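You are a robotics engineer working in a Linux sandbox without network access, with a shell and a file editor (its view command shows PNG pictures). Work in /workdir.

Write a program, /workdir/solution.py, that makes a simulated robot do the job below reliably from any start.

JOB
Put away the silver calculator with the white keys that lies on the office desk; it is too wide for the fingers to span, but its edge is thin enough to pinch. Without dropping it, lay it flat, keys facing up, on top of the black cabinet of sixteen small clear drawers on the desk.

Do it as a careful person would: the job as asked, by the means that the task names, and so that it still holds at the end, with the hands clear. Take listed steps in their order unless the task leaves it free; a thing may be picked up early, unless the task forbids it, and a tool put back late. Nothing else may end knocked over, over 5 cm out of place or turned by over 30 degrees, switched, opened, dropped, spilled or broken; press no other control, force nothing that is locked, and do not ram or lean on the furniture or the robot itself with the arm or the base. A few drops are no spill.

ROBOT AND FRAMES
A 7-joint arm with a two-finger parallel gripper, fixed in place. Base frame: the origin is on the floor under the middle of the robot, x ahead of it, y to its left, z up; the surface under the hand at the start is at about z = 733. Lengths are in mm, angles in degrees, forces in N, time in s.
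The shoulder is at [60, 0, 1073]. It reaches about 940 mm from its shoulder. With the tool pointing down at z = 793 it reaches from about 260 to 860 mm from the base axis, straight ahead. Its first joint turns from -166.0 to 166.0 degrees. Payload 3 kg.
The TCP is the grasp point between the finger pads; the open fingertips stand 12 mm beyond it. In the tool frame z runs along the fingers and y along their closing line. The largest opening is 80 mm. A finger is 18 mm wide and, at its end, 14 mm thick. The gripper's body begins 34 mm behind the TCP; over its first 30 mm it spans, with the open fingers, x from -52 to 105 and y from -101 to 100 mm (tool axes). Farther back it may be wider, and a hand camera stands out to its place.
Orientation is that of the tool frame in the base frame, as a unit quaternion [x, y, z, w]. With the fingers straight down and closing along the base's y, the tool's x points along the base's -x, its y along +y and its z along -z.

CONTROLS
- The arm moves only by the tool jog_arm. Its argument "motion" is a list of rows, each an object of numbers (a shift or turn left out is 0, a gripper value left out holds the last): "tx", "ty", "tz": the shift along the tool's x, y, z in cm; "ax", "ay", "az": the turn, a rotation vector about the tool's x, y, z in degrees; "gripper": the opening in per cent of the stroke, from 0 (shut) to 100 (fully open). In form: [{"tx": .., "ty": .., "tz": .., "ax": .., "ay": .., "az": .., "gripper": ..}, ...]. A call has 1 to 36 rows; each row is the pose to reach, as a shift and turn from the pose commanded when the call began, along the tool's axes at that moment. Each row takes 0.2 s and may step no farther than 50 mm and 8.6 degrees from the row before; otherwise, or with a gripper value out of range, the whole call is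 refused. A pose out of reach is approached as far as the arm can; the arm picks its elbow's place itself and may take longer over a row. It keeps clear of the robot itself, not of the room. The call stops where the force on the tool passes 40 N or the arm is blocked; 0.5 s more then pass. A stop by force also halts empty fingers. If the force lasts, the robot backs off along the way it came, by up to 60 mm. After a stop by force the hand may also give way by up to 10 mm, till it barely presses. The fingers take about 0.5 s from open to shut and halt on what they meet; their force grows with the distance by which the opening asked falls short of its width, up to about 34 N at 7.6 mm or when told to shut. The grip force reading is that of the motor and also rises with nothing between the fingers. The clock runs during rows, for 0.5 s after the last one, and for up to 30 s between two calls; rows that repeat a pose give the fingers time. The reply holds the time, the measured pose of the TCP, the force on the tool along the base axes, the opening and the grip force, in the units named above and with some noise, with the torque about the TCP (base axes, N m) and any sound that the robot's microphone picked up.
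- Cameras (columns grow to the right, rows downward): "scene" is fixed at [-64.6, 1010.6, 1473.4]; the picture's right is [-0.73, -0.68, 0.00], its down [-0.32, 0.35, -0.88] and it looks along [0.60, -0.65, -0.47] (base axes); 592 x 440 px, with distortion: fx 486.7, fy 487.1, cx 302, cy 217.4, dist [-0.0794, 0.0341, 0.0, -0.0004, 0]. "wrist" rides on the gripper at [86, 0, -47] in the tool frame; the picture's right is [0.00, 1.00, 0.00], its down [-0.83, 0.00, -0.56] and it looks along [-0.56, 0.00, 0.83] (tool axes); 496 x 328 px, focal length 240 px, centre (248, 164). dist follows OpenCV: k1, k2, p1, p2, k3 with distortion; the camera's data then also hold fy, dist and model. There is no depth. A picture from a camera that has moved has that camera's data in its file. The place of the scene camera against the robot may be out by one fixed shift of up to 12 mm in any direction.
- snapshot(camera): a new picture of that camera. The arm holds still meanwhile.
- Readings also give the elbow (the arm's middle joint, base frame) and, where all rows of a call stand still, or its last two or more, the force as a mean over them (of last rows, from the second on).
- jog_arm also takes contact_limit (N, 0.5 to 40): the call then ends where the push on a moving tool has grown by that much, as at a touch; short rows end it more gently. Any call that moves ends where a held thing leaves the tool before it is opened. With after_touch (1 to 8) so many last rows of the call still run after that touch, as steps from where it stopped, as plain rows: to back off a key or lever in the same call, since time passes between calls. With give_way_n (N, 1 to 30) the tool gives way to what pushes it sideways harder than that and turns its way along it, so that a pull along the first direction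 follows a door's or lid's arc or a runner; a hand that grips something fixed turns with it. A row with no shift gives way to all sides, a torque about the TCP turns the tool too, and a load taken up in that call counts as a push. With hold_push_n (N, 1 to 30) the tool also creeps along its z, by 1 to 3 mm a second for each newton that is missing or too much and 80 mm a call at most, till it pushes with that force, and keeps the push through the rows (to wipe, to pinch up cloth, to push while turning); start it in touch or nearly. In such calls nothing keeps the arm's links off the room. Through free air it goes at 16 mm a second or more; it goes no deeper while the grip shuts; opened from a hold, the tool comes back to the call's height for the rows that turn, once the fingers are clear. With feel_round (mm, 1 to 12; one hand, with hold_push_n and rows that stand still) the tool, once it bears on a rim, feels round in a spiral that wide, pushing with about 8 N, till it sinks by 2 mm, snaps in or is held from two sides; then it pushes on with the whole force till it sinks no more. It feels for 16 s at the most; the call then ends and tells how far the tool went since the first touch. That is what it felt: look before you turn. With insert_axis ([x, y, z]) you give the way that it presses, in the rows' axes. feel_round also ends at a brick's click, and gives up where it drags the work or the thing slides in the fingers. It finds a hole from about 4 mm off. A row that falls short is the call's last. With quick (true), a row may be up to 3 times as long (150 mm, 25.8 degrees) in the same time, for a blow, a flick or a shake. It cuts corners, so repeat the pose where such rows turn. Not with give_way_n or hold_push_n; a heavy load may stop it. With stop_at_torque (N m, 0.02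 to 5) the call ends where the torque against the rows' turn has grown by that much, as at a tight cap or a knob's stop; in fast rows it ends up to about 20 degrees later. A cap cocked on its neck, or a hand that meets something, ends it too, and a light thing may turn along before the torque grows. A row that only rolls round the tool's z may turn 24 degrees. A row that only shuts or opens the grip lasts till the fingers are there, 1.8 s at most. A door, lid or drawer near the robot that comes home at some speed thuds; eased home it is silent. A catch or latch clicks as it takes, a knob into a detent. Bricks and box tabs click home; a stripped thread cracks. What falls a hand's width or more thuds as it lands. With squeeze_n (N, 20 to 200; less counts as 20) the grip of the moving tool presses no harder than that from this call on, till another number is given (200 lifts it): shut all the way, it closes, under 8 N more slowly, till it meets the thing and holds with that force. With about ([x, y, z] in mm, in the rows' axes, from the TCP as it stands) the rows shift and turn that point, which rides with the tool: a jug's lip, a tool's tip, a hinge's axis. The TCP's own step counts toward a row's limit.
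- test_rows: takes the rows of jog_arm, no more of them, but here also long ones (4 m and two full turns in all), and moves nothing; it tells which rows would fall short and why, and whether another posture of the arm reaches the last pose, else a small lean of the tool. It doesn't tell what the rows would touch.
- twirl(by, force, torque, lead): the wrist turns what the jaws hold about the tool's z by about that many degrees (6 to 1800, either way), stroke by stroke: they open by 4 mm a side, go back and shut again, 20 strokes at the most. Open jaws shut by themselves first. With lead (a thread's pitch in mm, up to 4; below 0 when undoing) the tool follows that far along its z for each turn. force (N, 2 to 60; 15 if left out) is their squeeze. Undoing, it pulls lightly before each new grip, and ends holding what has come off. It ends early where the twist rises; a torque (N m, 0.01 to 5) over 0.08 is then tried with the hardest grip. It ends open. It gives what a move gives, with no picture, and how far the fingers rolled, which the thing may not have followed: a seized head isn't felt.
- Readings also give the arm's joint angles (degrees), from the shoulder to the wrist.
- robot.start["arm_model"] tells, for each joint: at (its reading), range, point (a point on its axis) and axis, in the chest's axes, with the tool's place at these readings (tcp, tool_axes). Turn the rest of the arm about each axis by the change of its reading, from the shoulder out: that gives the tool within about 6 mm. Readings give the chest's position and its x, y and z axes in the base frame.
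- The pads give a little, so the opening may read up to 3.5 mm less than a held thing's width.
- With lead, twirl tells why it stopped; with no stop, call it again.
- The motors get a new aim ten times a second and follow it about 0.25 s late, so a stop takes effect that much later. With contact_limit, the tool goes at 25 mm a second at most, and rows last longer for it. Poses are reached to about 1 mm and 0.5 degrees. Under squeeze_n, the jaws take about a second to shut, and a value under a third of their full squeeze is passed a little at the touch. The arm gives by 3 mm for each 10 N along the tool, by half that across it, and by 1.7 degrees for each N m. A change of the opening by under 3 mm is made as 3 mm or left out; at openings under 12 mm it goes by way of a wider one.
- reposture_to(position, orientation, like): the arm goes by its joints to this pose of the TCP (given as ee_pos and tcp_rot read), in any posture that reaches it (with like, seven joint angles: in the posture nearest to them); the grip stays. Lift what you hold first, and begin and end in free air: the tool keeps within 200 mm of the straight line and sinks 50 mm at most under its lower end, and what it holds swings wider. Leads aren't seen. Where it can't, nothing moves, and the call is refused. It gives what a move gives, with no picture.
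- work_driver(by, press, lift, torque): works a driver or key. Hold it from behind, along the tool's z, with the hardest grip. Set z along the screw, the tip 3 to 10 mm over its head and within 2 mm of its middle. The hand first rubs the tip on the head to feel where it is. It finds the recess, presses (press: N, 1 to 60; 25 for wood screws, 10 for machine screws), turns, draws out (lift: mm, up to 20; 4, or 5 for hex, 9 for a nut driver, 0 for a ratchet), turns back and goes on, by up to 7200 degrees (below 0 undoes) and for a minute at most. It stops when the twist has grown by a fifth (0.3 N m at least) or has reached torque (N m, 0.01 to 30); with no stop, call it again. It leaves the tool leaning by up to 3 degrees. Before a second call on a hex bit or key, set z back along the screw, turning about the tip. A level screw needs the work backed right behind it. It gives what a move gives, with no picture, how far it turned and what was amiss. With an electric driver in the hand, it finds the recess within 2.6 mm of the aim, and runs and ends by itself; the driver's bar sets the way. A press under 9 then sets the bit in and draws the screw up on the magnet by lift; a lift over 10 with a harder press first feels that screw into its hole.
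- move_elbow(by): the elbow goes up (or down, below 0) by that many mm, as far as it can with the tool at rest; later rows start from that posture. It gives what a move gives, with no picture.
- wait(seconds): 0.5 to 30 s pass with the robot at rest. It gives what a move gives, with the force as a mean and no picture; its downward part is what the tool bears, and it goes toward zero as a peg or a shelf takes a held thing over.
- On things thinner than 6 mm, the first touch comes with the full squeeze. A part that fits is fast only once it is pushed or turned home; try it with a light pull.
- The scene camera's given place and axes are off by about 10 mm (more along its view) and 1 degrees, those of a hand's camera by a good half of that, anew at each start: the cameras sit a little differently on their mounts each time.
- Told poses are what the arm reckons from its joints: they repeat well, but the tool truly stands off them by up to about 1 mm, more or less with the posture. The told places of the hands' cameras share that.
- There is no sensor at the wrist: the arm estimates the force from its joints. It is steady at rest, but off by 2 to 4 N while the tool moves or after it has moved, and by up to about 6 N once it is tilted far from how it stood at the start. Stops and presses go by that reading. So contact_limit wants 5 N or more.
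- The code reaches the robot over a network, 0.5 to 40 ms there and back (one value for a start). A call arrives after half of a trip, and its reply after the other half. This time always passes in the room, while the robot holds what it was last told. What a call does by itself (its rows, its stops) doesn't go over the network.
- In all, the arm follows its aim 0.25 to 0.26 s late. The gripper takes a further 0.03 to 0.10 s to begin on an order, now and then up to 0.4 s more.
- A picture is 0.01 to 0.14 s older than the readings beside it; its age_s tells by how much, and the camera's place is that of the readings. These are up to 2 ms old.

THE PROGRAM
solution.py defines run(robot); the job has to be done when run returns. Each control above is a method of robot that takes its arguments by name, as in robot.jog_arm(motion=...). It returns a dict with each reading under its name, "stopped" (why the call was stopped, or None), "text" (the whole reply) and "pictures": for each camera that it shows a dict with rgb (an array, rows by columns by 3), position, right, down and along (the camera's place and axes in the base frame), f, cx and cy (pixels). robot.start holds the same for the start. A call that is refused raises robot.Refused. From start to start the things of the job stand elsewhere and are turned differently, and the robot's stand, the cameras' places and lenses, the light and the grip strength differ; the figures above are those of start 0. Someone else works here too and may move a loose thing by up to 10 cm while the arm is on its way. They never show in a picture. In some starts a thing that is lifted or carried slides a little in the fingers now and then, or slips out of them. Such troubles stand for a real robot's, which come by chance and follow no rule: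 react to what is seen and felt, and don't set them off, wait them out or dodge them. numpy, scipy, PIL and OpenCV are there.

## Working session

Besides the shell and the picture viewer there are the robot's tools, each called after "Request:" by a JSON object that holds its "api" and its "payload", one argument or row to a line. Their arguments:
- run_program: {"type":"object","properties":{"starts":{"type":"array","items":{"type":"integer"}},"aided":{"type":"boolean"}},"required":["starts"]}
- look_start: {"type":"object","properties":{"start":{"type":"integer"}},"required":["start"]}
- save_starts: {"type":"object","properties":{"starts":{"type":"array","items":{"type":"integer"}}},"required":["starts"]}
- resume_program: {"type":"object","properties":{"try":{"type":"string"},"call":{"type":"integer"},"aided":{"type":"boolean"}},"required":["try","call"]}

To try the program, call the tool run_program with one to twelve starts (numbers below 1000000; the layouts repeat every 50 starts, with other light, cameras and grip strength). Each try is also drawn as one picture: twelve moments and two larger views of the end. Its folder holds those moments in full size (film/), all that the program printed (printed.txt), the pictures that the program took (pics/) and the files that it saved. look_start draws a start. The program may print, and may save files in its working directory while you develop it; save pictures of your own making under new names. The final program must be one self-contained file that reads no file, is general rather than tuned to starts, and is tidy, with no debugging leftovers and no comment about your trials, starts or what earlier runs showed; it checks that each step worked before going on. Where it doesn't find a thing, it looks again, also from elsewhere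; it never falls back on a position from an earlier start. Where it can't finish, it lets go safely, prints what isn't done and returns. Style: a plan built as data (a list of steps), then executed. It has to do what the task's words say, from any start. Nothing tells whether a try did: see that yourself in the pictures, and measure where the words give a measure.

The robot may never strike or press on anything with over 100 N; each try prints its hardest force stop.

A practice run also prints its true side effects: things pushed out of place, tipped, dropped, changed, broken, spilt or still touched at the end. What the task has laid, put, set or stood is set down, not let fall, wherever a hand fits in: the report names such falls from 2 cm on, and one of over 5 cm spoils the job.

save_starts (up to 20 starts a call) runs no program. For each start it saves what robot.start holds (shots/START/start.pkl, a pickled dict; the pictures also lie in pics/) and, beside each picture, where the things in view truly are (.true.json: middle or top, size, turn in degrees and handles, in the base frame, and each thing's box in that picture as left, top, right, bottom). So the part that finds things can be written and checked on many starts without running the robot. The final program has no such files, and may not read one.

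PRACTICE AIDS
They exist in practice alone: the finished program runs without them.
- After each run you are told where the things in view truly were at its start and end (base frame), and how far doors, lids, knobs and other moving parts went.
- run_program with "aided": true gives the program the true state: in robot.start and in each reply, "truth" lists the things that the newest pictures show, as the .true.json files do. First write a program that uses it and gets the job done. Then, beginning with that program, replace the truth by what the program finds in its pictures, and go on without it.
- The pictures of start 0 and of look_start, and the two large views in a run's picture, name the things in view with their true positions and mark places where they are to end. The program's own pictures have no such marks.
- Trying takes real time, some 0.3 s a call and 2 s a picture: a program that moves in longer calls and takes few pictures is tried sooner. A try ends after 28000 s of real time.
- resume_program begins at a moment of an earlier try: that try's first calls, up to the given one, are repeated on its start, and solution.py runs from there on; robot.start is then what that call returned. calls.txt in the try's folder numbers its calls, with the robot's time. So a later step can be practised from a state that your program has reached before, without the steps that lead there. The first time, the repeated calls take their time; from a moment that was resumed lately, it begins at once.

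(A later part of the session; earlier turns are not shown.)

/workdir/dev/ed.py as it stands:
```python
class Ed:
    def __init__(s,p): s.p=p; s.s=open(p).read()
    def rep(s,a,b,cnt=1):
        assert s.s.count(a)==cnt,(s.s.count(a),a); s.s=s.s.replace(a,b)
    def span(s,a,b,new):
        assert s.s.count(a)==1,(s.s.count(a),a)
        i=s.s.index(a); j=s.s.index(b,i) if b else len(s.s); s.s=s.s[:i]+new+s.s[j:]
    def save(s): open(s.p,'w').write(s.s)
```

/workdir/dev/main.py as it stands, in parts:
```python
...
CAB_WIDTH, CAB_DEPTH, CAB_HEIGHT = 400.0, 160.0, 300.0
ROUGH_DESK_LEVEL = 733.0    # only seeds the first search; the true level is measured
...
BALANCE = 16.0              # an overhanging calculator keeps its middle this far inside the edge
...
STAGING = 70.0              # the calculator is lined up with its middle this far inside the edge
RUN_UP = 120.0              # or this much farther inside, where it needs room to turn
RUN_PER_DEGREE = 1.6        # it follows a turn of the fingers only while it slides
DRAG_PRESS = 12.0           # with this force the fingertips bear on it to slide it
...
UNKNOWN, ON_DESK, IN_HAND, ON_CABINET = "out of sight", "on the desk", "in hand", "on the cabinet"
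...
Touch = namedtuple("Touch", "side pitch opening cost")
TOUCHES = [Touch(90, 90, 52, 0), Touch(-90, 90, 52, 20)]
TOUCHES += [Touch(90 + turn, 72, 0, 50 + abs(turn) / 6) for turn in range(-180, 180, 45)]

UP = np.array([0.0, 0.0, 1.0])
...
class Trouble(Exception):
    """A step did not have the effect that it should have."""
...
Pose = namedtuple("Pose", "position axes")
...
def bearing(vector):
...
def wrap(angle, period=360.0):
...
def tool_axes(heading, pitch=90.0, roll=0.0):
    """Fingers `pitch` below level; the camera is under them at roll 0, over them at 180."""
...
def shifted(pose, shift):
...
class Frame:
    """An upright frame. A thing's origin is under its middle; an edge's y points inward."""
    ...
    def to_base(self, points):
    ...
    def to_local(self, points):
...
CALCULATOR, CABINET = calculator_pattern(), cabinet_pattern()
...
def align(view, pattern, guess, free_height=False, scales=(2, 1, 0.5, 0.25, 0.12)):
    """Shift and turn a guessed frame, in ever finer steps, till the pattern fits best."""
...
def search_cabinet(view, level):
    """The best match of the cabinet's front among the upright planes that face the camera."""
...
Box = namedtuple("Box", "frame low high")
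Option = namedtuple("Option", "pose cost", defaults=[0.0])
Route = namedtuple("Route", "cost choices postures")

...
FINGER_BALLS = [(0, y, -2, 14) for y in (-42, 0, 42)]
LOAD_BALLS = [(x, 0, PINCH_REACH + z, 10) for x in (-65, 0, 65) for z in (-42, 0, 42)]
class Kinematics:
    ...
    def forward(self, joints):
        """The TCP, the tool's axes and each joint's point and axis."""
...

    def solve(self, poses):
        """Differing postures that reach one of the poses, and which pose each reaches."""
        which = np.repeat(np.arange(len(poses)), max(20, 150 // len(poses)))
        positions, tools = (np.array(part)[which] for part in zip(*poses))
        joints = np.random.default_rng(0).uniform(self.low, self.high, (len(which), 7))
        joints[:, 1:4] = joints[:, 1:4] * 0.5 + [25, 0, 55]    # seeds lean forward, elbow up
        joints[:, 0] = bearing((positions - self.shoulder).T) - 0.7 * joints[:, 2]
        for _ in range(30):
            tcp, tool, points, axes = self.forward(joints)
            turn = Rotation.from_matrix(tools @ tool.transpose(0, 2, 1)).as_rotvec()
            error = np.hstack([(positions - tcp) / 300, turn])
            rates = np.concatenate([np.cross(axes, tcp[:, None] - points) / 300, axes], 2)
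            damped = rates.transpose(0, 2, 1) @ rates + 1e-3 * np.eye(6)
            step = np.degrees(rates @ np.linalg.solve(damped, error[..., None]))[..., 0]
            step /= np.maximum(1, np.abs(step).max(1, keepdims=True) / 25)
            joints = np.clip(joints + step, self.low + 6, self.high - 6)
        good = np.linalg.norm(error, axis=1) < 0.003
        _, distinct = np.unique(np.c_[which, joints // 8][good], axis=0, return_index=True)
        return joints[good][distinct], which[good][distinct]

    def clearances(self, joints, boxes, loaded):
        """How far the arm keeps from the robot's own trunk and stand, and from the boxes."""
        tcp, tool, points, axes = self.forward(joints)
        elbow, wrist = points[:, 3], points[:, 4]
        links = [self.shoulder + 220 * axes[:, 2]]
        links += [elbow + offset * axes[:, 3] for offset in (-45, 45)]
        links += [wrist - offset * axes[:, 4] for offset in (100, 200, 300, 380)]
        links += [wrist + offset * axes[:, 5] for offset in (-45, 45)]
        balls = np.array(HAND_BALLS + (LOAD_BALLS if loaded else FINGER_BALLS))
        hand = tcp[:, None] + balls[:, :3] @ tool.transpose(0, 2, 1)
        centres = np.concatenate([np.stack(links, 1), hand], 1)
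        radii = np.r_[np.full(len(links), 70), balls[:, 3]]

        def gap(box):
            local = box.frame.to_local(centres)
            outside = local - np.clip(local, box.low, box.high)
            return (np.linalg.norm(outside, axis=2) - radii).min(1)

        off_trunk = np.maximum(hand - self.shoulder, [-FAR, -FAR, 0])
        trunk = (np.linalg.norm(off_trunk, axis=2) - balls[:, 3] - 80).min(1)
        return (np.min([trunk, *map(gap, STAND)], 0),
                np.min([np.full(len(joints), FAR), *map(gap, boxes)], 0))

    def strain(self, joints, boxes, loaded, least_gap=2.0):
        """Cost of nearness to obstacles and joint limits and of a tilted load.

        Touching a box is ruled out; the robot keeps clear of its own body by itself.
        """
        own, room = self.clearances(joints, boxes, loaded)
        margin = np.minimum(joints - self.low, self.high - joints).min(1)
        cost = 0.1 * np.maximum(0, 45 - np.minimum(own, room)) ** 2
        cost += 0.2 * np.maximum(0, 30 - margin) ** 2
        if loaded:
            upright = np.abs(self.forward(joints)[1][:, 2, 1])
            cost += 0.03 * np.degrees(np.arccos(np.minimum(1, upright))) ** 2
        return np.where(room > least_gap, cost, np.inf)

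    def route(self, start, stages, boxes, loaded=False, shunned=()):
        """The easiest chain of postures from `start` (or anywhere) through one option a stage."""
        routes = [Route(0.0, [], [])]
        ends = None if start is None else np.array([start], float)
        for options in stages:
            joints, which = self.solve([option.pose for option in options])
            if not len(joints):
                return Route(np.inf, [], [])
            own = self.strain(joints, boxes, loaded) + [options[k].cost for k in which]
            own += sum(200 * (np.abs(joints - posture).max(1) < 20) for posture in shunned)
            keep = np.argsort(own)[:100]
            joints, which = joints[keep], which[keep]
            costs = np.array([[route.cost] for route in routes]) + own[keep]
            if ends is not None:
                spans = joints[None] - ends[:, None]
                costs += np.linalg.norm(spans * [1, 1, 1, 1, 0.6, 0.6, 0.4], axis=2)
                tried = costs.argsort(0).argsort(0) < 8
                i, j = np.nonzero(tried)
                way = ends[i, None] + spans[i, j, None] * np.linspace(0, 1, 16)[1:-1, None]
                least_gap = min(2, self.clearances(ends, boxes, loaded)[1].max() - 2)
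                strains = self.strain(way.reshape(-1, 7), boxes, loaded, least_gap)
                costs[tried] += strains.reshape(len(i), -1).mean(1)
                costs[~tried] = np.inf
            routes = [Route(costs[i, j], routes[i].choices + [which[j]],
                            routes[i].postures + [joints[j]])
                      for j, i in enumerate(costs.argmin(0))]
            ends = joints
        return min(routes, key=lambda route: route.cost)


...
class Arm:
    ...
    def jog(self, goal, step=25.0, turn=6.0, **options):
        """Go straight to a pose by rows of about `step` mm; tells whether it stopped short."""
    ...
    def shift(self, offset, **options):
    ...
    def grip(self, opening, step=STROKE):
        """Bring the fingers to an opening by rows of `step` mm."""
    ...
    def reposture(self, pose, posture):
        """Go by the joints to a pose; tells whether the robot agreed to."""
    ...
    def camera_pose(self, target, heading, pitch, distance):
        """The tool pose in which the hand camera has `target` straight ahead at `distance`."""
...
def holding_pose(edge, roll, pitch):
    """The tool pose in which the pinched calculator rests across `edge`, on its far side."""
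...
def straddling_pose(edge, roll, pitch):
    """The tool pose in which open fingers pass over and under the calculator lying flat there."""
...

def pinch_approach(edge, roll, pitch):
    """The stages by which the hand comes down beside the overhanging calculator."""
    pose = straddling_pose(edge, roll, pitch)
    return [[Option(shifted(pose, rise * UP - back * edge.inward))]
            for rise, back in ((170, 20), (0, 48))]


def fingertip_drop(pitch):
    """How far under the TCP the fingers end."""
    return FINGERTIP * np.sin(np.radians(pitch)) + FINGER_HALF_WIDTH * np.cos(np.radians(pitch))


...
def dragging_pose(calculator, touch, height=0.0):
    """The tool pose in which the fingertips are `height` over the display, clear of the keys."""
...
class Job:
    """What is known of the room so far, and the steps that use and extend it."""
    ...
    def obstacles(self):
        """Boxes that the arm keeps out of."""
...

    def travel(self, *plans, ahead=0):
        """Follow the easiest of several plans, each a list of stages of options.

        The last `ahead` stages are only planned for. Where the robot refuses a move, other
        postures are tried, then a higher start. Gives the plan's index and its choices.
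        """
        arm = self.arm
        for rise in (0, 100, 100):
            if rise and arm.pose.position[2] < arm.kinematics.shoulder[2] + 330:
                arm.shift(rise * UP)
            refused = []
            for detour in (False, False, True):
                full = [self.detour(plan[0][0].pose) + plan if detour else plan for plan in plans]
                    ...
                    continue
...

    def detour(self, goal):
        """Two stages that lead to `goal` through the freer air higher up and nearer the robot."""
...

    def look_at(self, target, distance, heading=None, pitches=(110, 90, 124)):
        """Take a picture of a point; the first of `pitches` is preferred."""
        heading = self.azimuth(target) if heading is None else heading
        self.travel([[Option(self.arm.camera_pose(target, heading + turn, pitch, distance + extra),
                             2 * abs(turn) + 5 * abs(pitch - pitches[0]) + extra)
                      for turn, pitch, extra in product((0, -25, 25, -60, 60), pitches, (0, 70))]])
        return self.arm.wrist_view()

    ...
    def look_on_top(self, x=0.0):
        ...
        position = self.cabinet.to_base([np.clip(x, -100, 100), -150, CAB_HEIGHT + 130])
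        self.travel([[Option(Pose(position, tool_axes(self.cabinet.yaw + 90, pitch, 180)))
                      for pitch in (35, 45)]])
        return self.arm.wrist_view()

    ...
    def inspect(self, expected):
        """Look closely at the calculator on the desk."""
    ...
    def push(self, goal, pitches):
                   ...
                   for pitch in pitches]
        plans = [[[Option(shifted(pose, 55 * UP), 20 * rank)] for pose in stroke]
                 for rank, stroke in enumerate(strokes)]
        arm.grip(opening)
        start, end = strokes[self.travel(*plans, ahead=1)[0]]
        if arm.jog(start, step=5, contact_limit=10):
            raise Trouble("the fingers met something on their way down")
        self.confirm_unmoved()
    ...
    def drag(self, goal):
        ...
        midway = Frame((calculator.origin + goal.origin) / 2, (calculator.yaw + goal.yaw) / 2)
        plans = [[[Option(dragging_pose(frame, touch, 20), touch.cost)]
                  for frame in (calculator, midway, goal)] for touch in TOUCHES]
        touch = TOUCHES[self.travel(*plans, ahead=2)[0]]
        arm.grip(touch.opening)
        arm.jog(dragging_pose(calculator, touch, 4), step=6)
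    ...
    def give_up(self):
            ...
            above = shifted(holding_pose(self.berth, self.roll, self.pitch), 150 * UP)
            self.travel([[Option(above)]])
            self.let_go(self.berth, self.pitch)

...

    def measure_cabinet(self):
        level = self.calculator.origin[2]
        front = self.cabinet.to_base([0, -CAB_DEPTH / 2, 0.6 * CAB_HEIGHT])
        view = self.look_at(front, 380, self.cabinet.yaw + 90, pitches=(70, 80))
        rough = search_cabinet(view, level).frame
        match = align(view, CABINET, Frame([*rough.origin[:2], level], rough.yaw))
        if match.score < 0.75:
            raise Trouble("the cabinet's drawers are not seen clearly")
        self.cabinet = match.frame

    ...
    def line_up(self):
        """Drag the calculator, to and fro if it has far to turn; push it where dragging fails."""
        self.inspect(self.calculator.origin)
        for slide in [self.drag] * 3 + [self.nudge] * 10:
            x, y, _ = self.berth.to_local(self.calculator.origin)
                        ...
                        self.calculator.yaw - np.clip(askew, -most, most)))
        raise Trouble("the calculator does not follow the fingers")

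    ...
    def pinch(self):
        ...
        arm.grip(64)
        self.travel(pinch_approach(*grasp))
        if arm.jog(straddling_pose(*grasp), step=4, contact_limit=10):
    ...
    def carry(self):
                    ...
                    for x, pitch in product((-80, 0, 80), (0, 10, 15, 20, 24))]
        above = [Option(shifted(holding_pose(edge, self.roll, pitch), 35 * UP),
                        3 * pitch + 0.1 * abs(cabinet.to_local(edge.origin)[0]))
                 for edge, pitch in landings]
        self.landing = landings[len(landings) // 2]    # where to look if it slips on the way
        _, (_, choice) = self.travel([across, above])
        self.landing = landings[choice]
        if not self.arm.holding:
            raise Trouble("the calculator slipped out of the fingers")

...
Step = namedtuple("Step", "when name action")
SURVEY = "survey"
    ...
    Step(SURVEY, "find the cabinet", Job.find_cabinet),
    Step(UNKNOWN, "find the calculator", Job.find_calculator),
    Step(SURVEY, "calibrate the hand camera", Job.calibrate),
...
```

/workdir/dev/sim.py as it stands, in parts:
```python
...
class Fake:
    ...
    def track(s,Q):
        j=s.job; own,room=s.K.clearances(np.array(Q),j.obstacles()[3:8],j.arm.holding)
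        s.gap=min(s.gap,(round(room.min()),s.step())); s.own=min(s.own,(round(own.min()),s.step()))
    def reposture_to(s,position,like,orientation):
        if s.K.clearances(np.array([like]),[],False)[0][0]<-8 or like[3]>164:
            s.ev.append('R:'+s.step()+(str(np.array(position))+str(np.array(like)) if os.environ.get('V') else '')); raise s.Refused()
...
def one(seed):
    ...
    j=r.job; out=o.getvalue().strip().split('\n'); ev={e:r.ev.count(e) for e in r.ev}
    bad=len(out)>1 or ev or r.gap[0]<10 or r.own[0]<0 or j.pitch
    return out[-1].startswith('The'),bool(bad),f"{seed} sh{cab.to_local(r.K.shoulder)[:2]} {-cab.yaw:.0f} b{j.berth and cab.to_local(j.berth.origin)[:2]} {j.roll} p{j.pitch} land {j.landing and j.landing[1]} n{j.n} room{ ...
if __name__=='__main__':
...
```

```bash
cd /workdir && cat > /tmp/e.py <<'E'
import sys; sys.path.insert(0,'dev')
from ed import Ed
e=Ed('dev/main.py')
e.rep('''RUN_UP = 120.0              # or this much farther inside, where it needs room to turn
''','')
e.rep('''Option = namedtuple("Option", "pose cost", defaults=[0.0])
''','''Option = namedtuple("Option", "pose cost then", defaults=[0.0, ()])    # then: poses to jog on to
''')
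e.span('''    def solve(self, poses):''','''        """How far the arm keeps''','''    def approach(self, joints, poses, stride):
        """Lead each posture toward its pose, `stride` at a time; also tells which got there."""
        positions, tools = map(np.array, zip(*poses))
        for _ in range(30):
            tcp, tool, points, axes = self.forward(joints)
            turn = Rotation.from_matrix(tools @ tool.transpose(0, 2, 1)).as_rotvec()
            error = np.hstack([(positions - tcp) / 300, turn])
            rates = np.concatenate([np.cross(axes, tcp[:, None] - points) / 300, axes], 2)
            damped = rates.transpose(0, 2, 1) @ rates + 1e-3 * np.eye(6)
            step = np.degrees(rates @ np.linalg.solve(damped, error[..., None]))[..., 0]
            step /= np.maximum(1, np.abs(step).max(1, keepdims=True) / stride)
            joints = np.clip(joints + step, self.low + 6, self.high - 6)
        return joints, np.linalg.norm(error, axis=1) < 0.003

    def solve(self, poses):
        """Differing postures that reach one of the poses, and which pose each reaches."""
        which = np.repeat(np.arange(len(poses)), max(20, 150 // len(poses)))
        seeds = np.random.default_rng(0).uniform(self.low, self.high, (len(which), 7))
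        seeds[:, 1:4] = seeds[:, 1:4] * 0.5 + [25, 0, 55]    # leaning forward, elbow up
        azimuths = np.array([bearing(pose.position - self.shoulder) for pose in poses])
        seeds[:, 0] = azimuths[which] - 0.7 * seeds[:, 2]
        joints, good = self.approach(seeds, [poses[k] for k in which], 25)
        _, distinct = np.unique(np.c_[which, joints // 8][good], axis=0, return_index=True)
        return joints[good][distinct], which[good][distinct]

    def clearances(self, joints, boxes, tip_balls):
''')
e.rep('HAND_BALLS + (LOAD_BALLS if loaded else FINGER_BALLS)','HAND_BALLS + tip_balls')
e.rep('def strain(self, joints, boxes, loaded,','def strain(self, joints, boxes, tip_balls,')
e.rep('own, room = self.clearances(joints, boxes, loaded)','own, room = self.clearances(joints, boxes, tip_balls)')
e.rep('        if loaded:\n','        if tip_balls is LOAD_BALLS:\n')
e.rep('''        routes = [Route(0.0, [], [])]
''','''        balls = LOAD_BALLS if loaded else FINGER_BALLS
        routes = [Route(0.0, [], [])]
''')
e.rep('''            own = self.strain(joints, boxes, loaded) + [options[k].cost for k in which]
            own += sum(200 * (np.abs(joints - posture).max(1) < 20) for posture in shunned)
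''','''            own = self.strain(joints, boxes, balls) + [options[k].cost for k in which]
            own += sum(200 * (np.abs(joints - posture).max(1) < 20) for posture in shunned)
            later = joints
            for poses in zip(*(options[k].then for k in which)):
                later, reached = self.approach(later, poses, 5)
                own += self.strain(later, boxes, []) / 2 + 400 * ~reached
''')
e.rep('self.clearances(ends, boxes, loaded)','self.clearances(ends, boxes, balls)')
e.rep('boxes, loaded, least_gap)','boxes, balls, least_gap)')
e.span('''def pinch_approach(''','''def fingertip_drop''','''def pinch_approach(edge, roll, pitch):
    """The stages by which the hand comes down beside the overhanging calculator."""
    pose = straddling_pose(edge, roll, pitch)
    return [[Option(shifted(pose, 170 * UP - 20 * edge.inward))],
            [Option(shifted(pose, -48 * edge.inward), then=[pose, shifted(pose, 150 * UP)])]]


''')
e.span('''    def travel(self''','''    def detour(''','''    def travel(self, *stages):
        """Go by the easiest way through one option of each stage; gives the last one's index.

        Where the robot refuses a move, other postures are tried, then a higher start.
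        """
        arm = self.arm
        for rise in (0, 100, 100):
            if rise and arm.pose.position[2] < arm.kinematics.shoulder[2] + 330:
                arm.shift(rise * UP)
            refused = []
            for roundabout in (False, False, True):
                way = [*self.detour(stages[0][0].pose), *stages] if roundabout else stages
                cost, choices, postures = arm.kinematics.route(arm.joints, way, self.obstacles(),
                                                               arm.holding, refused)
                if not np.isfinite(cost):
                    continue
                for options, choice, posture in zip(way, choices, postures):
                    if not arm.reposture(options[choice].pose, posture):
                        refused.append(posture)
                        break
                else:
                    return choices[-1]
        raise Trouble("the arm has no free way there")

''')
e.rep('''        self.travel([[Option(self.arm.camera_pose(target, heading + turn, pitch, distance + extra),
                             2 * abs(turn) + 5 * abs(pitch - pitches[0]) + extra)
                      for turn, pitch, extra in product((0, -25, 25, -60, 60), pitches, (0, 70))]])
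''','''        self.travel([Option(self.arm.camera_pose(target, heading + turn, pitch, distance + extra),
                            2 * abs(turn) + 5 * abs(pitch - pitches[0]) + extra)
                     for turn, pitch, extra in product((0, -25, 25, -60, 60), pitches, (0, 70))])
''')
e.rep('''        self.travel([[Option(Pose(position, tool_axes(self.cabinet.yaw + 90, pitch, 180)))
                      for pitch in (35, 45)]])
''','''        self.travel([Option(Pose(position, tool_axes(self.cabinet.yaw + 90, pitch, 180)))
                     for pitch in (35, 45)])
''')
e.span('''        plans = [[[Option(shifted(pose, 55''','''        if arm.jog(start''','''        arm.grip(opening)
        start, end = strokes[self.travel([Option(shifted(stroke[0], 55 * UP), 40 * rank, stroke)
                                          for rank, stroke in enumerate(strokes)])]
''')
e.span('''        plans = [[[Option(dragging_pose''','''        arm.grip(touch.opening)''','''        touch = TOUCHES[self.travel([
            Option(dragging_pose(calculator, touch, 20), touch.cost,
                   [dragging_pose(frame, touch) for frame in (midway, goal)]) for touch in TOUCHES])]
''')
e.rep('Touch(-90, 90, 52, 20)','Touch(-90, 90, 52, 40)')
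e.rep('50 + abs(turn) / 6','100 + abs(turn) / 3')
e.rep('''            self.travel([[Option(above)]])
''','''            self.travel([Option(above)])
''')
e.rep('self.travel(pinch_approach(*grasp))','self.travel(*pinch_approach(*grasp))')
e.span('''        above = [Option(shifted(holding_pose(edge, self.roll, pitch), 35''','''        if not self.arm.holding:
            raise Trouble("the calculator slipped''','''        above = [Option(shifted(holding_pose(edge, self.roll, pitch), 35 * UP),
                        4 * pitch + 0.2 * abs(cabinet.to_local(edge.origin)[0]),
                        [shifted(straddling_pose(edge, self.roll, pitch), -45 * edge.inward)])
                 for edge, pitch in landings]
        self.landing = landings[len(landings) // 2]    # where to look if it slips on the way
        self.landing = landings[self.travel(across, above)]
''')
e.span('''        self.inspect(self.calculator.origin)
        for slide''','''        raise Trouble("the calculator does not follow''','''        spots = [self.berth.to_base([0, STAGING, 0]), self.cabinet.to_base([50, -380, 0])]
        self.inspect(self.calculator.origin)
        for slide in [self.drag] * 4 + [self.nudge] * 10:
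            x, y, _ = self.berth.to_local(self.calculator.origin)
            askew = wrap(self.calculator.yaw - self.berth.yaw - 90, 180)
            leeway = min(14, 6 + y / 8)    # so much is squared up by the push over the edge
            if abs(x) < 15 and BALANCE - 5 < y < STAGING + 25 and abs(askew) < leeway:
                return
            turns = np.linalg.norm(spots - self.calculator.origin, axis=1) / RUN_PER_DEGREE
            k = np.argmax(np.minimum(turns, abs(askew)))
            slide(Frame(spots[k], self.calculator.yaw - np.clip(askew, -turns[k], turns[k])))
''')
e.span('''    def measure_cabinet(self):''','''        if match.score < 0.75:''','''    def measure_cabinet(self):
        """View its whole front; once the calculator is measured, that gives the desk's level."""
        front = self.cabinet.to_base([0, -CAB_DEPTH / 2, 0.6 * CAB_HEIGHT])
        view = self.look_at(front, 380, self.cabinet.yaw + 90, pitches=(70, 80))
        level = self.calculator.origin[2] if self.calculator else ROUGH_DESK_LEVEL
        match = search_cabinet(view, level)
        if self.calculator:
            match = align(view, CABINET, Frame([*match.frame.origin[:2], level], match.frame.yaw))
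''')
e.rep('''    Step(UNKNOWN, "find the calculator"''','''    Step(SURVEY, "view the cabinet from the front", Job.measure_cabinet),
    Step(UNKNOWN, "find the calculator"''')
e.save()
e=Ed('dev/sim.py')
e.rep('j.obstacles()[3:8],j.arm.holding)','j.obstacles()[3:8],LOAD_BALLS if j.arm.holding else FINGER_BALLS)')
e.rep('[],False)[0][0]','[],FINGER_BALLS)[0][0]')
e.rep("        j=s.job; own","        if s.r['joint angles'] is s.start['joint angles']: return\n        j=s.job; own")
e.rep("or j.pitch\n","or j.pitch>15\n")
e.save()
E
python3 /tmp/e.py; awk 'length>100{print FILENAME": "FNR}' dev/main.py; time python3 dev/sim.py "list(range(35))+[50,58,61,62,65,69,75,77,83,84,100,101,108,111,115,121,122,126,127,128,133,160,162,262,312,157,207,159,209,210,1038,1012,1035,1118,1120,1126,1237,1281,1290,1298,1316]" | tr -s ' ' | cut -c1-220
```

```text
dev/main.py: 760
76 done 76
ok 7 sh[ -48. -839.] 87 b[ 260. -530.] 90 p0 land 24 n3 room(7, 'calibrate') own(70, 'calibrate') {} 3s 
ok 127 sh[ 13. -848.] 50 b[ 260. -530.] 90 p0 land 24 n3 room(42, 'calibrate') own(50, 'set_down') {'short:line_up[ -30 -1 40 167 5 13 -207]': 1} 3s 
ok 157 sh[ -48. -839.] 87 b[ 260. -530.] 90 p0 land 24 n3 room(8, 'calibrate') own(70, 'calibrate') {} 3s 
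ok 1012 sh[ 30. -859.] 139 b[ 260. -530.] 90 p0 land 20 n3 room(65, 'push_home') own(102, 'push_over_edge') {'short:line_up[-19 11 -47 163 44 12 117]': 1} 3s 
ok 1035 sh[ -32. -793.] 92 b[ 260. -530.] 90 p0 land 24 n3 room(66, 'carry') own(61, 'push_over_edge') {'short:line_up[-116 1 67 167 -9 9 -207]': 1} 3s 
ok 1118 sh[ 47. -813.] 87 b[ 260. -460.] 90 p0 land 20 n3 room(72, 'carry') own(146, 'measure_cabinet') {'short:line_up[ 53 15 -62 160 50 18 117]': 1} 3s 
ok 1237 sh[ 23. -827.] 91 b[ 260. -530.] 90 p0 land 24 n3 room(65, 'push_home') own(89, 'push_over_edge') {'short:line_up[ 59 3 -88 167 12 9 117]': 1} 3s 
ok 1281 sh[ 64. -848.] 92 b[ 260. -530.] 90 p0 land 24 n3 room(65, 'push_home') own(108, 'push_over_edge') {'short:line_up[ -80 7 43 167 -38 8 -176]': 1} 3s 
real	2m5.725s
user	4m4.138s
sys	0m3.256s
```

```bash
cd /workdir && wc -l dev/main.py && sed -n 1,520p dev/main.py
```

```text
1024 dev/main.py
"""Lay the calculator flat, keys up, on top of the cabinet of small drawers.

The calculator is too wide for the fingers. It is therefore slid to a free edge of the desk,
pushed a little over it and pinched there with a level hand. On the cabinet the same is done in
reverse: it is set down across the front edge and then pushed fully onto the top.

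Lengths are in mm, angles in degrees, forces in N. PLAN, at the end, lists the steps.
"""
from collections import namedtuple
from itertools import product

import cv2
import numpy as np
from scipy.optimize import least_squares
from scipy.spatial.transform import Rotation

CALC_WIDTH, CALC_LENGTH, CALC_THICKNESS = 100.0, 145.0, 18.0
CAB_WIDTH, CAB_DEPTH, CAB_HEIGHT = 400.0, 160.0, 300.0
ROUGH_DESK_LEVEL = 733.0    # only seeds the first search; the true level is measured

MAX_ROWS = 36               # in one call of jog_arm
STROKE = 80.0               # widest opening of the fingers
FINGERTIP = 12.0            # how far the fingertips stand beyond the TCP
FINGER_HALF_WIDTH = 9.0
BALANCE = 16.0              # an overhanging calculator keeps its middle this far inside the edge
PINCH_REACH = 36.0          # from the TCP to the middle of the pinched calculator
STAGING = 70.0              # the calculator is lined up with its middle this far inside the edge
RUN_PER_DEGREE = 1.6        # it follows a turn of the fingers only while it slides
DRAG_PRESS = 12.0           # with this force the fingertips bear on it to slide it
MIN_LIKENESS = 0.6          # least correlation at which a pattern counts as seen
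MAX_ATTEMPTS = 8

UNKNOWN, ON_DESK, IN_HAND, ON_CABINET = "out of sight", "on the desk", "in hand", "on the cabinet"

# Spread fingers steer the calculator best; shut, leaning ones get at it in a tight spot.
Touch = namedtuple("Touch", "side pitch opening cost")
TOUCHES = [Touch(90, 90, 52, 0), Touch(-90, 90, 52, 40)]
TOUCHES += [Touch(90 + turn, 72, 0, 100 + abs(turn) / 3) for turn in range(-180, 180, 45)]

UP = np.array([0.0, 0.0, 1.0])
FAR = 3000.0


class Trouble(Exception):
    """A step did not have the effect that it should have."""


# ---------------------------------------------------------------------------------- geometry

Pose = namedtuple("Pose", "position axes")


def direction(heading):
    return np.array([np.cos(np.radians(heading)), np.sin(np.radians(heading)), 0.0])


def bearing(vector):
    return np.degrees(np.arctan2(vector[1], vector[0]))


def wrap(angle, period=360.0):
    return (angle + period / 2) % period - period / 2


def tool_axes(heading, pitch=90.0, roll=0.0):
    """Fingers `pitch` below level; the camera is under them at roll 0, over them at 180."""
    return Rotation.from_euler("ZYZ", [heading, 90 + pitch, roll], degrees=True).as_matrix()


def shifted(pose, shift):
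    return Pose(pose.position + shift, pose.axes)


class Frame:
    """An upright frame. A thing's origin is under its middle; an edge's y points inward."""

    def __init__(self, origin, yaw):
        self.origin = np.array(origin, float)
        self.yaw = float(yaw)
        self.axes = np.column_stack([direction(yaw), direction(yaw + 90), UP])
        self.inward = self.axes[:, 1]

    def to_base(self, points):
        return np.asarray(points, float) @ self.axes.T + self.origin

    def to_local(self, points):
        return (np.asarray(points, float) - self.origin) @ self.axes

    def at(self, x, y, z=0.0, turn=0.0):
        return Frame(self.to_base([x, y, z]), self.yaw + turn)


def corners(calculator):
    return calculator.to_base([(x * CALC_WIDTH, y * CALC_LENGTH, 0)
                               for x, y in product((-0.5, 0.5), repeat=2)])


# ------------------------------------------------------------------------------------ vision

Match = namedtuple("Match", "score frame")
SKETCH_CELL = 5.0


def tone(colours):
    return np.log(colours + 20)


class Pattern:
    """A face's look: a coarse sketch for the search and a grid of points for the fine fit."""

    def __init__(self, sketch, points, colours, detail):
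        self.sketch = sketch
        self.detail = detail    # size of the finest feature
        self.points = points.reshape(-1, 3)
        self.tones = tone(colours.reshape(-1, 3))
        u, v = np.meshgrid(*(np.linspace(-1, 1, n) for n in points.shape[:2]), indexing="ij")
        self.shading = np.dstack([u ** 0, u, v, u * u, u * v, v * v]).reshape(-1, 6)


def paint(size, ground, patches, cell, blur):
    """Draw (x, y, width, length, colour) patches; gives every cell's x, y and colour."""
    fine = cell / 4
    xs, ys = (fine * (np.arange(n) - (n - 1) / 2) for n in 4 * np.round(np.divide(size, cell)))
    image = np.full((len(ys), len(xs), 3), ground, np.float32)
    for x, y, width, length, colour in patches:
        image[np.ix_(np.abs(ys - y) < length / 2, np.abs(xs - x) < width / 2)] = colour
    layers = [*np.meshgrid(xs, ys), cv2.GaussianBlur(image, (0, 0), blur / fine)]
    return [cv2.resize(a, None, fx=0.25, fy=0.25, interpolation=cv2.INTER_AREA) for a in layers]


def calculator_pattern():
    """The calculator's sloping face, with the display toward +y."""
    wood, silver, white, grey, ink = 80, 212, 232, 155, 40
    green, red, blue = (195, 210, 165), (190, 55, 40), (55, 95, 165)
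    keys = list(product((-32.7, -10.9, 10.9, 32.7), (11.8, -5.3, -22.5, -39.9, -57.2)))
    patches = [(0, 0, CALC_WIDTH, CALC_LENGTH, silver), (22.3, 62, 34, 7.7, ink),
               (-22, 62.6, 30, 3, grey), (0, 42.7, 76, 20, green), (5.2, 42.3, 3.6, 14, ink)]
    for x in (17, 28.4):
        patches += [(x, 42.3, 9.4, 13.8, ink), (x, 42.3, 4.2, 10, green)]
    for x, y in keys:
        patches += [(x, y, 16, 12, white), (x, y, 4, 5, grey)]
    patches += [(-32.6, 12, 17, 12.4, red), (10.6, -57.4, 17, 13, blue)]
    x, y, colours = paint((88, 136), wood, patches, 2, 1.2)
    points = np.dstack([x, y, 15.6 + 0.056 * y + 1.3 * (y < 24)])
    sketch = paint((190, 190), wood, patches, SKETCH_CELL, 2)[2].min(2)
    return Pattern(sketch, points, colours, 1.2)


def cabinet_pattern():
    """The cabinet's front, which faces -y: four by four pale drawers in a black frame."""
    black, pale = 30, 110
    drawers = [(96.2 * i, 73 * j + 0.5, 89, 65, pale)
               for i, j in product((-1.5, -0.5, 0.5, 1.5), repeat=2)]
    x, z, colours = paint((CAB_WIDTH - 4, CAB_HEIGHT - 4), black, drawers, SKETCH_CELL, 2.5)
    points = np.dstack([x, np.full_like(x, -CAB_DEPTH / 2), z + CAB_HEIGHT / 2])
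    return Pattern(colours.min(2), points, colours, 2.5)


CALCULATOR, CABINET = calculator_pattern(), cabinet_pattern()


class View:
    """A picture and its camera. `mount` corrects the camera's told place (shift, then turn)."""

    def __init__(self, picture, mount=np.zeros(6), fingers=()):
        self.picture, self.fingers = picture, fingers
        told = np.column_stack([picture["right"], picture["down"], picture["along"]])
        self.position = picture["position"] + told @ mount[:3]
        self.axes = told @ Rotation.from_rotvec(mount[3:], degrees=True).as_matrix()

    def remounted(self, mount):
        return View(self.picture, mount, self.fingers)

    def project(self, points):
        lens = self.picture
        local = (points - self.position) @ self.axes
        x, y = (local[..., k] / np.maximum(local[..., 2], 1) for k in (0, 1))
        k1, k2, p1, p2, k3 = lens.get("dist", np.zeros(5))
        r2 = np.minimum(x * x + y * y, 1.5)
        gain = 1 + r2 * (k1 + r2 * (k2 + r2 * k3)) + 2 * (p1 * y + p2 * x)
        return np.stack([lens["f"] * (x * gain + p2 * r2) + lens["cx"],
                         lens.get("fy", lens["f"]) * (y * gain + p1 * r2) + lens["cy"]], -1)

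    def image(self, blur):
        """The picture blurred by so many pixels, with NaN where the fingers hide it."""
        image = cv2.GaussianBlur(np.asarray(self.picture["rgb"], np.float32), (0, 0), blur)
        for finger in self.fingers:
            outline = cv2.convexHull(self.project(finger).astype(np.int32))
            cv2.fillConvexPoly(image, outline, [np.nan] * 3)
        return image

    def sample(self, image, points):
        """The colours at a grid of points in space; NaN where they are out of sight."""
        pixels = np.clip(self.project(points), -10, 10000).astype(np.float32)
        return cv2.remap(image, pixels, None, cv2.INTER_LINEAR, borderValue=[np.nan] * 3)


def likeness(view, image, pattern, places):
    """Correlation, smooth shading aside, with the pattern put at each (x, y, z, yaw) place."""
    turns = Rotation.from_rotvec(places[:, 3:] * UP, degrees=True).as_matrix()
    seen = view.sample(image, pattern.points @ turns.transpose(0, 2, 1) + places[:, None, :3])
    shown = np.isfinite(seen[..., :1])
    shading = pattern.shading * shown
    normal = pattern.shading.T @ shading + 1e-6 * np.eye(6)
    a, b = (c - shading @ np.linalg.solve(normal, pattern.shading.T @ c)
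            for c in (np.where(shown, tone(seen), 0), pattern.tones * shown))
    ab, aa, bb = (np.einsum("nij,nij->n", u, v) for u, v in ((a, b), (a, a), (b, b)))
    return ab / np.sqrt(aa * bb + 1) * np.minimum(1, shown.mean((1, 2)) / 0.2)


def align(view, pattern, guess, free_height=False, scales=(2, 1, 0.5, 0.25, 0.12)):
    """Shift and turn a guessed frame, in ever finer steps, till the pattern fits best."""
    ray = guess.to_base(pattern.points.mean(0)) - view.position
    distance = np.linalg.norm(ray)
    ways = [(pattern.detail, 0, 0, 0), (0, pattern.detail, 0, 0), (0, 0, 0, 1)]
    if free_height:
        ways.append((*(3 * pattern.detail * ray / distance), 0))
    moves = np.array(list(product((0, -1, 1), repeat=len(ways)))) @ np.array(ways)
    place = np.r_[guess.origin, guess.yaw]
    for scale in scales:
        image = view.image(view.picture["f"] / distance * pattern.detail * max(0.8, 0.6 * scale))
        for _ in range(8):
            scores = likeness(view, image, pattern, place + scale * moves)
            if scores.argmax() == 0:
                break
            place = place + scale * moves[scores.argmax()]
    return Match(scores.max(), Frame(place[:3], place[3]))


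def best_of(matches):
    return max(matches, key=lambda match: match.score)


def search_calculator(view, centre, radius, free_height=False):
    """The best match of the calculator within `radius` of `centre`, lying at its level."""
    size = len(CALCULATOR.sketch)
    middle = (size - 1) / 2
    ticks = np.arange(-radius, radius + size * SKETCH_CELL, SKETCH_CELL) - middle * SKETCH_CELL
    x, y = np.meshgrid(ticks, ticks)
    plan = view.sample(view.image(1), centre + np.dstack([x, y, np.full_like(x, CALC_THICKNESS)]))
    plan = np.nan_to_num(plan.min(2), nan=np.median(view.picture["rgb"]))
    plan += np.random.default_rng(0).normal(0, 20, plan.shape)    # drowns faint look-alikes
    yaws, maps = np.arange(0.0, 180.0, 6.0), []
    for yaw in yaws:
        turn = cv2.getRotationMatrix2D((middle, middle), -yaw, 1)
        sketch = cv2.warpAffine(CALCULATOR.sketch, turn, (size, size),
                                borderMode=cv2.BORDER_REPLICATE)
        maps.append(cv2.matchTemplate(plan, sketch, cv2.TM_CCOEFF_NORMED))
    peaks, peak_yaws = np.max(maps, 0), yaws[np.argmax(maps, 0)]
    matches = []
    for _ in range(6):
        _, _, _, (column, row) = cv2.minMaxLoc(peaks)
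        cv2.circle(peaks, (column, row), 4, -1, -1)
        origin = centre + [column * SKETCH_CELL - radius, row * SKETCH_CELL - radius, 0]
        for flip in (0, 180):
            guess = Frame(origin, peak_yaws[row, column] + flip)
            matches.append(align(view, CALCULATOR, guess, scales=(4, 2)))
    return align(view, CALCULATOR, best_of(matches).frame, free_height)


def search_cabinet(view, level):
    """The best match of the cabinet's front among the upright planes that face the camera."""
    def lines(grey):
        filled = np.log(np.nan_to_num(grey, nan=64) + 10)
        return (filled - cv2.GaussianBlur(filled, (0, 0), 3.5)) * np.isfinite(grey)

    sketch, image = lines(CABINET.sketch), view.image(0.8)
    half_height, half_width = (np.array(sketch.shape) - 1) * SKETCH_CELL / 2
    x, z = np.meshgrid(np.arange(-800, 800, SKETCH_CELL),
                       np.arange(-25, CAB_HEIGHT + 30, SKETCH_CELL))
    foot, ahead = np.r_[view.position[:2], level], bearing(view.axes[:, 2])
    matches = []
    for facing, distance in product(ahead + np.arange(-85, 86, 5), np.geomspace(220, 900, 33)):
        plane = Frame(foot + distance * direction(facing), facing - 90)
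        front = lines(view.sample(image, plane.to_base(np.dstack([x, 0 * x, z]))).mean(2))
        scores = cv2.matchTemplate(np.clip(front, -0.2, 0.2), sketch, cv2.TM_CCOEFF)
        _, score, _, (column, row) = cv2.minMaxLoc(scores)
        matches.append(Match(score, plane.at(x[0, column] + half_width, CAB_DEPTH / 2,
                                             z[row, 0] + half_height - CAB_HEIGHT / 2)))
    return align(view, CABINET, best_of(matches).frame, free_height=True)


def fit_mount(views, frames):
    """The hand camera's mount error that makes several sightings of the calculator agree.

    Gives the mount, the calculator's frame and the largest disagreement left, in pixels.
    """
    marks = np.array([(x, y, CALC_THICKNESS) for x in (-25, 25) for y in (-50, 50)])
    leeway = np.array([20, 20, 20, 2.5, 2.5, 2.5])
    state = np.r_[np.zeros(6), frames[-1].origin, frames[-1].yaw]

    def misfit(trial, pixels):
        points = Frame(trial[6:9], trial[9]).to_base(marks)
        errors = np.array([view.remounted(trial[:6]).project(points) for view in views]) - pixels
        return np.r_[errors.ravel(), trial[:6] / leeway]

    for _ in range(3):
        pixels = []
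        for view, frame in zip(views, frames):
            view = view.remounted(state[:6])
            pixels.append(view.project(align(view, CALCULATOR, frame, True).frame.to_base(marks)))
        fit = least_squares(misfit, state, args=(np.array(pixels),))
        state, frames = fit.x, [Frame(fit.x[6:9], fit.x[9])] * len(views)
    return state[:6], frames[0], np.abs(fit.fun).max()


def trace_edge(views, inside, half_length, calculator):
    """Scan outward from the frame `inside` to the first straight border that all views show.

    Only a border at the desk's own level lies at the same place in views from different spots.
    """
    along, out = np.arange(-half_length, half_length, 4.0), np.arange(500.0)
    y, x = np.meshgrid(-out, along)
    points = inside.to_base(np.dstack([x, y, 0 * x]))
    strips = np.array([tone(view.sample(view.image(0.7), points)) for view in views])
    strips += 2 * (strips - strips.mean(3, keepdims=True))    # hue tells more than brightness
    x, y, _ = np.abs(calculator.to_local(points)).transpose(2, 0, 1)
    strips[:, (x < CALC_WIDTH / 2 + 15) & (y < CALC_LENGTH / 2 + 15)] = np.nan

    def contrast(width):
        steps = np.roll(strips, width, 2) - np.roll(strips, -width, 2)
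        steps[:, :, :width] = steps[:, :, -width:] = 0
        return np.linalg.norm(steps, axis=3)

    coarse = contrast(4)
    share = (coarse > 0.15).sum(1) / np.maximum(np.isfinite(coarse).sum(1), len(along) / 2)
    borders = np.flatnonzero(share.min(0) > 0.75)
    if not len(borders):
        return None
    near = np.nan_to_num(contrast(2)[:, :, borders[0]:borders[0] + 14])
    clear = near.max(2) > 0.08
    xs, ys = np.broadcast_to(along, clear.shape)[clear], -out[borders[0] + near.argmax(2)][clear]
    offset, slope = least_squares(lambda line: line[0] + line[1] * xs - ys,
                                  [np.median(ys), 0], loss="cauchy").x
    return inside.at(0, offset, turn=np.degrees(slope))


def find_desk_corner(views, cabinet, calculator):
    """The desk's front and end edges, as frames at the corner where they meet; else None."""
    front = trace_edge(views, cabinet.at(40, -300), 150, calculator)
    if front:
        y = cabinet.to_local(front.origin)[1] + 180
        end = trace_edge(views, cabinet.at(CAB_WIDTH / 2 - 20, y, turn=90), 160, calculator)
        if end and abs(wrap(end.yaw - front.yaw - 90)) < 2:
            front = front.at(front.to_local(end.origin)[0], 0)
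            return front, end.at(end.to_local(front.origin)[0], 0)
    return None


# ------------------------------------------------------------------------------ arm postures

Box = namedtuple("Box", "frame low high")
Option = namedtuple("Option", "pose cost then", defaults=[0.0, ()])    # then: poses to jog on to
Route = namedtuple("Route", "cost choices postures")

BASE = Frame([0, 0, 0], 0)
STAND = [Box(BASE, (-210, -140, 0), (180, 230, 740)),      # the robot's plate
         Box(BASE, (-192, 158, 0), (-144, 206, 1425))]     # the mast on it

# Balls (x, y, z, radius) in the tool frame that cover the hand, its fingers and its load.
HAND_BALLS = [(0, y, -68, 36) for y in (-70, -35, 0, 35, 70)] + [
    (88, 0, -58, 26), (-45, 0, -78, 30), (0, 0, -125, 50), (0, 0, -175, 52), (0, 0, -220, 55)]
FINGER_BALLS = [(0, y, -2, 14) for y in (-42, 0, 42)]
LOAD_BALLS = [(x, 0, PINCH_REACH + z, 10) for x in (-65, 0, 65) for z in (-42, 0, 42)]


class Kinematics:
    """The arm's geometry; every method works on many postures at once."""

    def __init__(self, start):
        model = start["arm_model"]
        chest, origin = np.array(start["chest axes"]), np.array(start["chest position"])
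        self.zero = np.array(model["at"])
        self.low, self.high = np.array(model["range"]).T
        self.high[3] -= 5    # with the elbow fully folded the wrist is too near the trunk
        self.points = np.array(model["point"]) @ chest + origin
        self.axes = np.array(model["axis"]) @ chest
        self.tcp = np.array(model["tcp"]) @ chest + origin
        self.tool = (np.array(model["tool_axes"]) @ chest).T
        self.shoulder = self.points[0]

    def forward(self, joints):
        """The TCP, the tool's axes and each joint's point and axis."""
        turn, shift = np.tile(np.eye(3), (len(joints), 1, 1)), np.zeros((len(joints), 3))
        points, axes = [], []
        for point, axis, angle in zip(self.points, self.axes, np.radians(joints - self.zero).T):
            points.append(turn @ point + shift)
            axes.append(turn @ axis)
            turn = turn @ Rotation.from_rotvec(angle[:, None] * axis).as_matrix()
            shift = points[-1] - turn @ point
        return turn @ self.tcp + shift, turn @ self.tool, np.stack(points, 1), np.stack(axes, 1)

    def approach(self, joints, poses, stride):
        """Lead each posture toward its pose, `stride` at a time; also tells which got there."""
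        positions, tools = map(np.array, zip(*poses))
        for _ in range(30):
            tcp, tool, points, axes = self.forward(joints)
            turn = Rotation.from_matrix(tools @ tool.transpose(0, 2, 1)).as_rotvec()
            error = np.hstack([(positions - tcp) / 300, turn])
            rates = np.concatenate([np.cross(axes, tcp[:, None] - points) / 300, axes], 2)
            damped = rates.transpose(0, 2, 1) @ rates + 1e-3 * np.eye(6)
            step = np.degrees(rates @ np.linalg.solve(damped, error[..., None]))[..., 0]
            step /= np.maximum(1, np.abs(step).max(1, keepdims=True) / stride)
            joints = np.clip(joints + step, self.low + 6, self.high - 6)
        return joints, np.linalg.norm(error, axis=1) < 0.003

    def solve(self, poses):
        """Differing postures that reach one of the poses, and which pose each reaches."""
        which = np.repeat(np.arange(len(poses)), max(20, 150 // len(poses)))
        seeds = np.random.default_rng(0).uniform(self.low, self.high, (len(which), 7))
        seeds[:, 1:4] = seeds[:, 1:4] * 0.5 + [25, 0, 55]    # leaning forward, elbow up
        azimuths = np.array([bearing(pose.position - self.shoulder) for pose in poses])
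        seeds[:, 0] = azimuths[which] - 0.7 * seeds[:, 2]
        joints, good = self.approach(seeds, [poses[k] for k in which], 25)
        _, distinct = np.unique(np.c_[which, joints // 8][good], axis=0, return_index=True)
        return joints[good][distinct], which[good][distinct]

    def clearances(self, joints, boxes, tip_balls):
        """How far the arm keeps from the robot's own trunk and stand, and from the boxes."""
        tcp, tool, points, axes = self.forward(joints)
        elbow, wrist = points[:, 3], points[:, 4]
        links = [self.shoulder + 220 * axes[:, 2]]
        links += [elbow + offset * axes[:, 3] for offset in (-45, 45)]
        links += [wrist - offset * axes[:, 4] for offset in (100, 200, 300, 380)]
        links += [wrist + offset * axes[:, 5] for offset in (-45, 45)]
        balls = np.array(HAND_BALLS + tip_balls)
        hand = tcp[:, None] + balls[:, :3] @ tool.transpose(0, 2, 1)
        centres = np.concatenate([np.stack(links, 1), hand], 1)
        radii = np.r_[np.full(len(links), 70), balls[:, 3]]

        def gap(box):
            local = box.frame.to_local(centres)
            outside = local - np.clip(local, box.low, box.high)
            return (np.linalg.norm(outside, axis=2) - radii).min(1)

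        off_trunk = np.maximum(hand - self.shoulder, [-FAR, -FAR, 0])
        trunk = (np.linalg.norm(off_trunk, axis=2) - balls[:, 3] - 80).min(1)
        return (np.min([trunk, *map(gap, STAND)], 0),
                np.min([np.full(len(joints), FAR), *map(gap, boxes)], 0))

    def strain(self, joints, boxes, tip_balls, least_gap=2.0):
        """Cost of nearness to obstacles and joint limits and of a tilted load.

        Touching a box is ruled out; the robot keeps clear of its own body by itself.
        """
        own, room = self.clearances(joints, boxes, tip_balls)
        margin = np.minimum(joints - self.low, self.high - joints).min(1)
        cost = 0.1 * np.maximum(0, 45 - np.minimum(own, room)) ** 2
        cost += 0.2 * np.maximum(0, 30 - margin) ** 2
        if tip_balls is LOAD_BALLS:
            upright = np.abs(self.forward(joints)[1][:, 2, 1])
            cost += 0.03 * np.degrees(np.arccos(np.minimum(1, upright))) ** 2
        return np.where(room > least_gap, cost, np.inf)

    def route(self, start, stages, boxes, loaded=False, shunned=()):
        """The easiest chain of postures from `start` (or anywhere) through one option a stage."""
        balls = LOAD_BALLS if loaded else FINGER_BALLS
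        routes = [Route(0.0, [], [])]
        ends = None if start is None else np.array([start], float)
        for options in stages:
            joints, which = self.solve([option.pose for option in options])
            if not len(joints):
                return Route(np.inf, [], [])
            own = self.strain(joints, boxes, balls) + [options[k].cost for k in which]
            own += sum(200 * (np.abs(joints - posture).max(1) < 20) for posture in shunned)
            later = joints
            for poses in zip(*(options[k].then for k in which)):
                later, reached = self.approach(later, poses, 5)
                own += self.strain(later, boxes, []) / 2 + 400 * ~reached
            keep = np.argsort(own)[:100]
            joints, which = joints[keep], which[keep]
            costs = np.array([[route.cost] for route in routes]) + own[keep]
            if ends is not None:
                spans = joints[None] - ends[:, None]
                costs += np.linalg.norm(spans * [1, 1, 1, 1, 0.6, 0.6, 0.4], axis=2)
                tried = costs.argsort(0).argsort(0) < 8
                i, j = np.nonzero(tried)
                way = ends[i, None] + spans[i, j, None] * np.linspace(0, 1, 16)[1:-1, None]
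                least_gap = min(2, self.clearances(ends, boxes, balls)[1].max() - 2)
                strains = self.strain(way.reshape(-1, 7), boxes, balls, least_gap)
                costs[tried] += strains.reshape(len(i), -1).mean(1)
                costs[~tried] = np.inf
            routes = [Route(costs[i, j], routes[i].choices + [which[j]],
                            routes[i].postures + [joints[j]])
                      for j, i in enumerate(costs.argmin(0))]
            ends = joints
        return min(routes, key=lambda route: route.cost)


# ------------------------------------------------------------------------------------ the arm

class Arm:
    """Moves, grip and pictures, with poses in the base frame."""

    def __init__(self, robot):
        self.robot = robot
        self.reading = robot.start
        self.kinematics = Kinematics(robot.start)
        self.mount = np.zeros(6)
        camera = robot.start["pictures"]["wrist"]
        self.camera_place = (camera["position"] - self.pose.position) @ self.pose.axes
        self.camera_axis = camera["along"] @ self.pose.axes

    @property
    def pose(self):
        return Pose(np.array(self.reading["ee_pos"], float),
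                    Rotation.from_quat(self.reading["tcp_rot"]).as_matrix())

    @property
    def joints(self):
        return np.array(self.reading["joint angles"], float)

    @property
    def holding(self):
        return 6 < self.reading["opening"] < CALC_THICKNESS + 6

    def jog(self, goal, step=25.0, turn=6.0, **options):
        """Go straight to a pose by rows of about `step` mm; tells whether it stopped short."""
        position, axes = self.pose
        shift = (goal.position - position) @ axes
```

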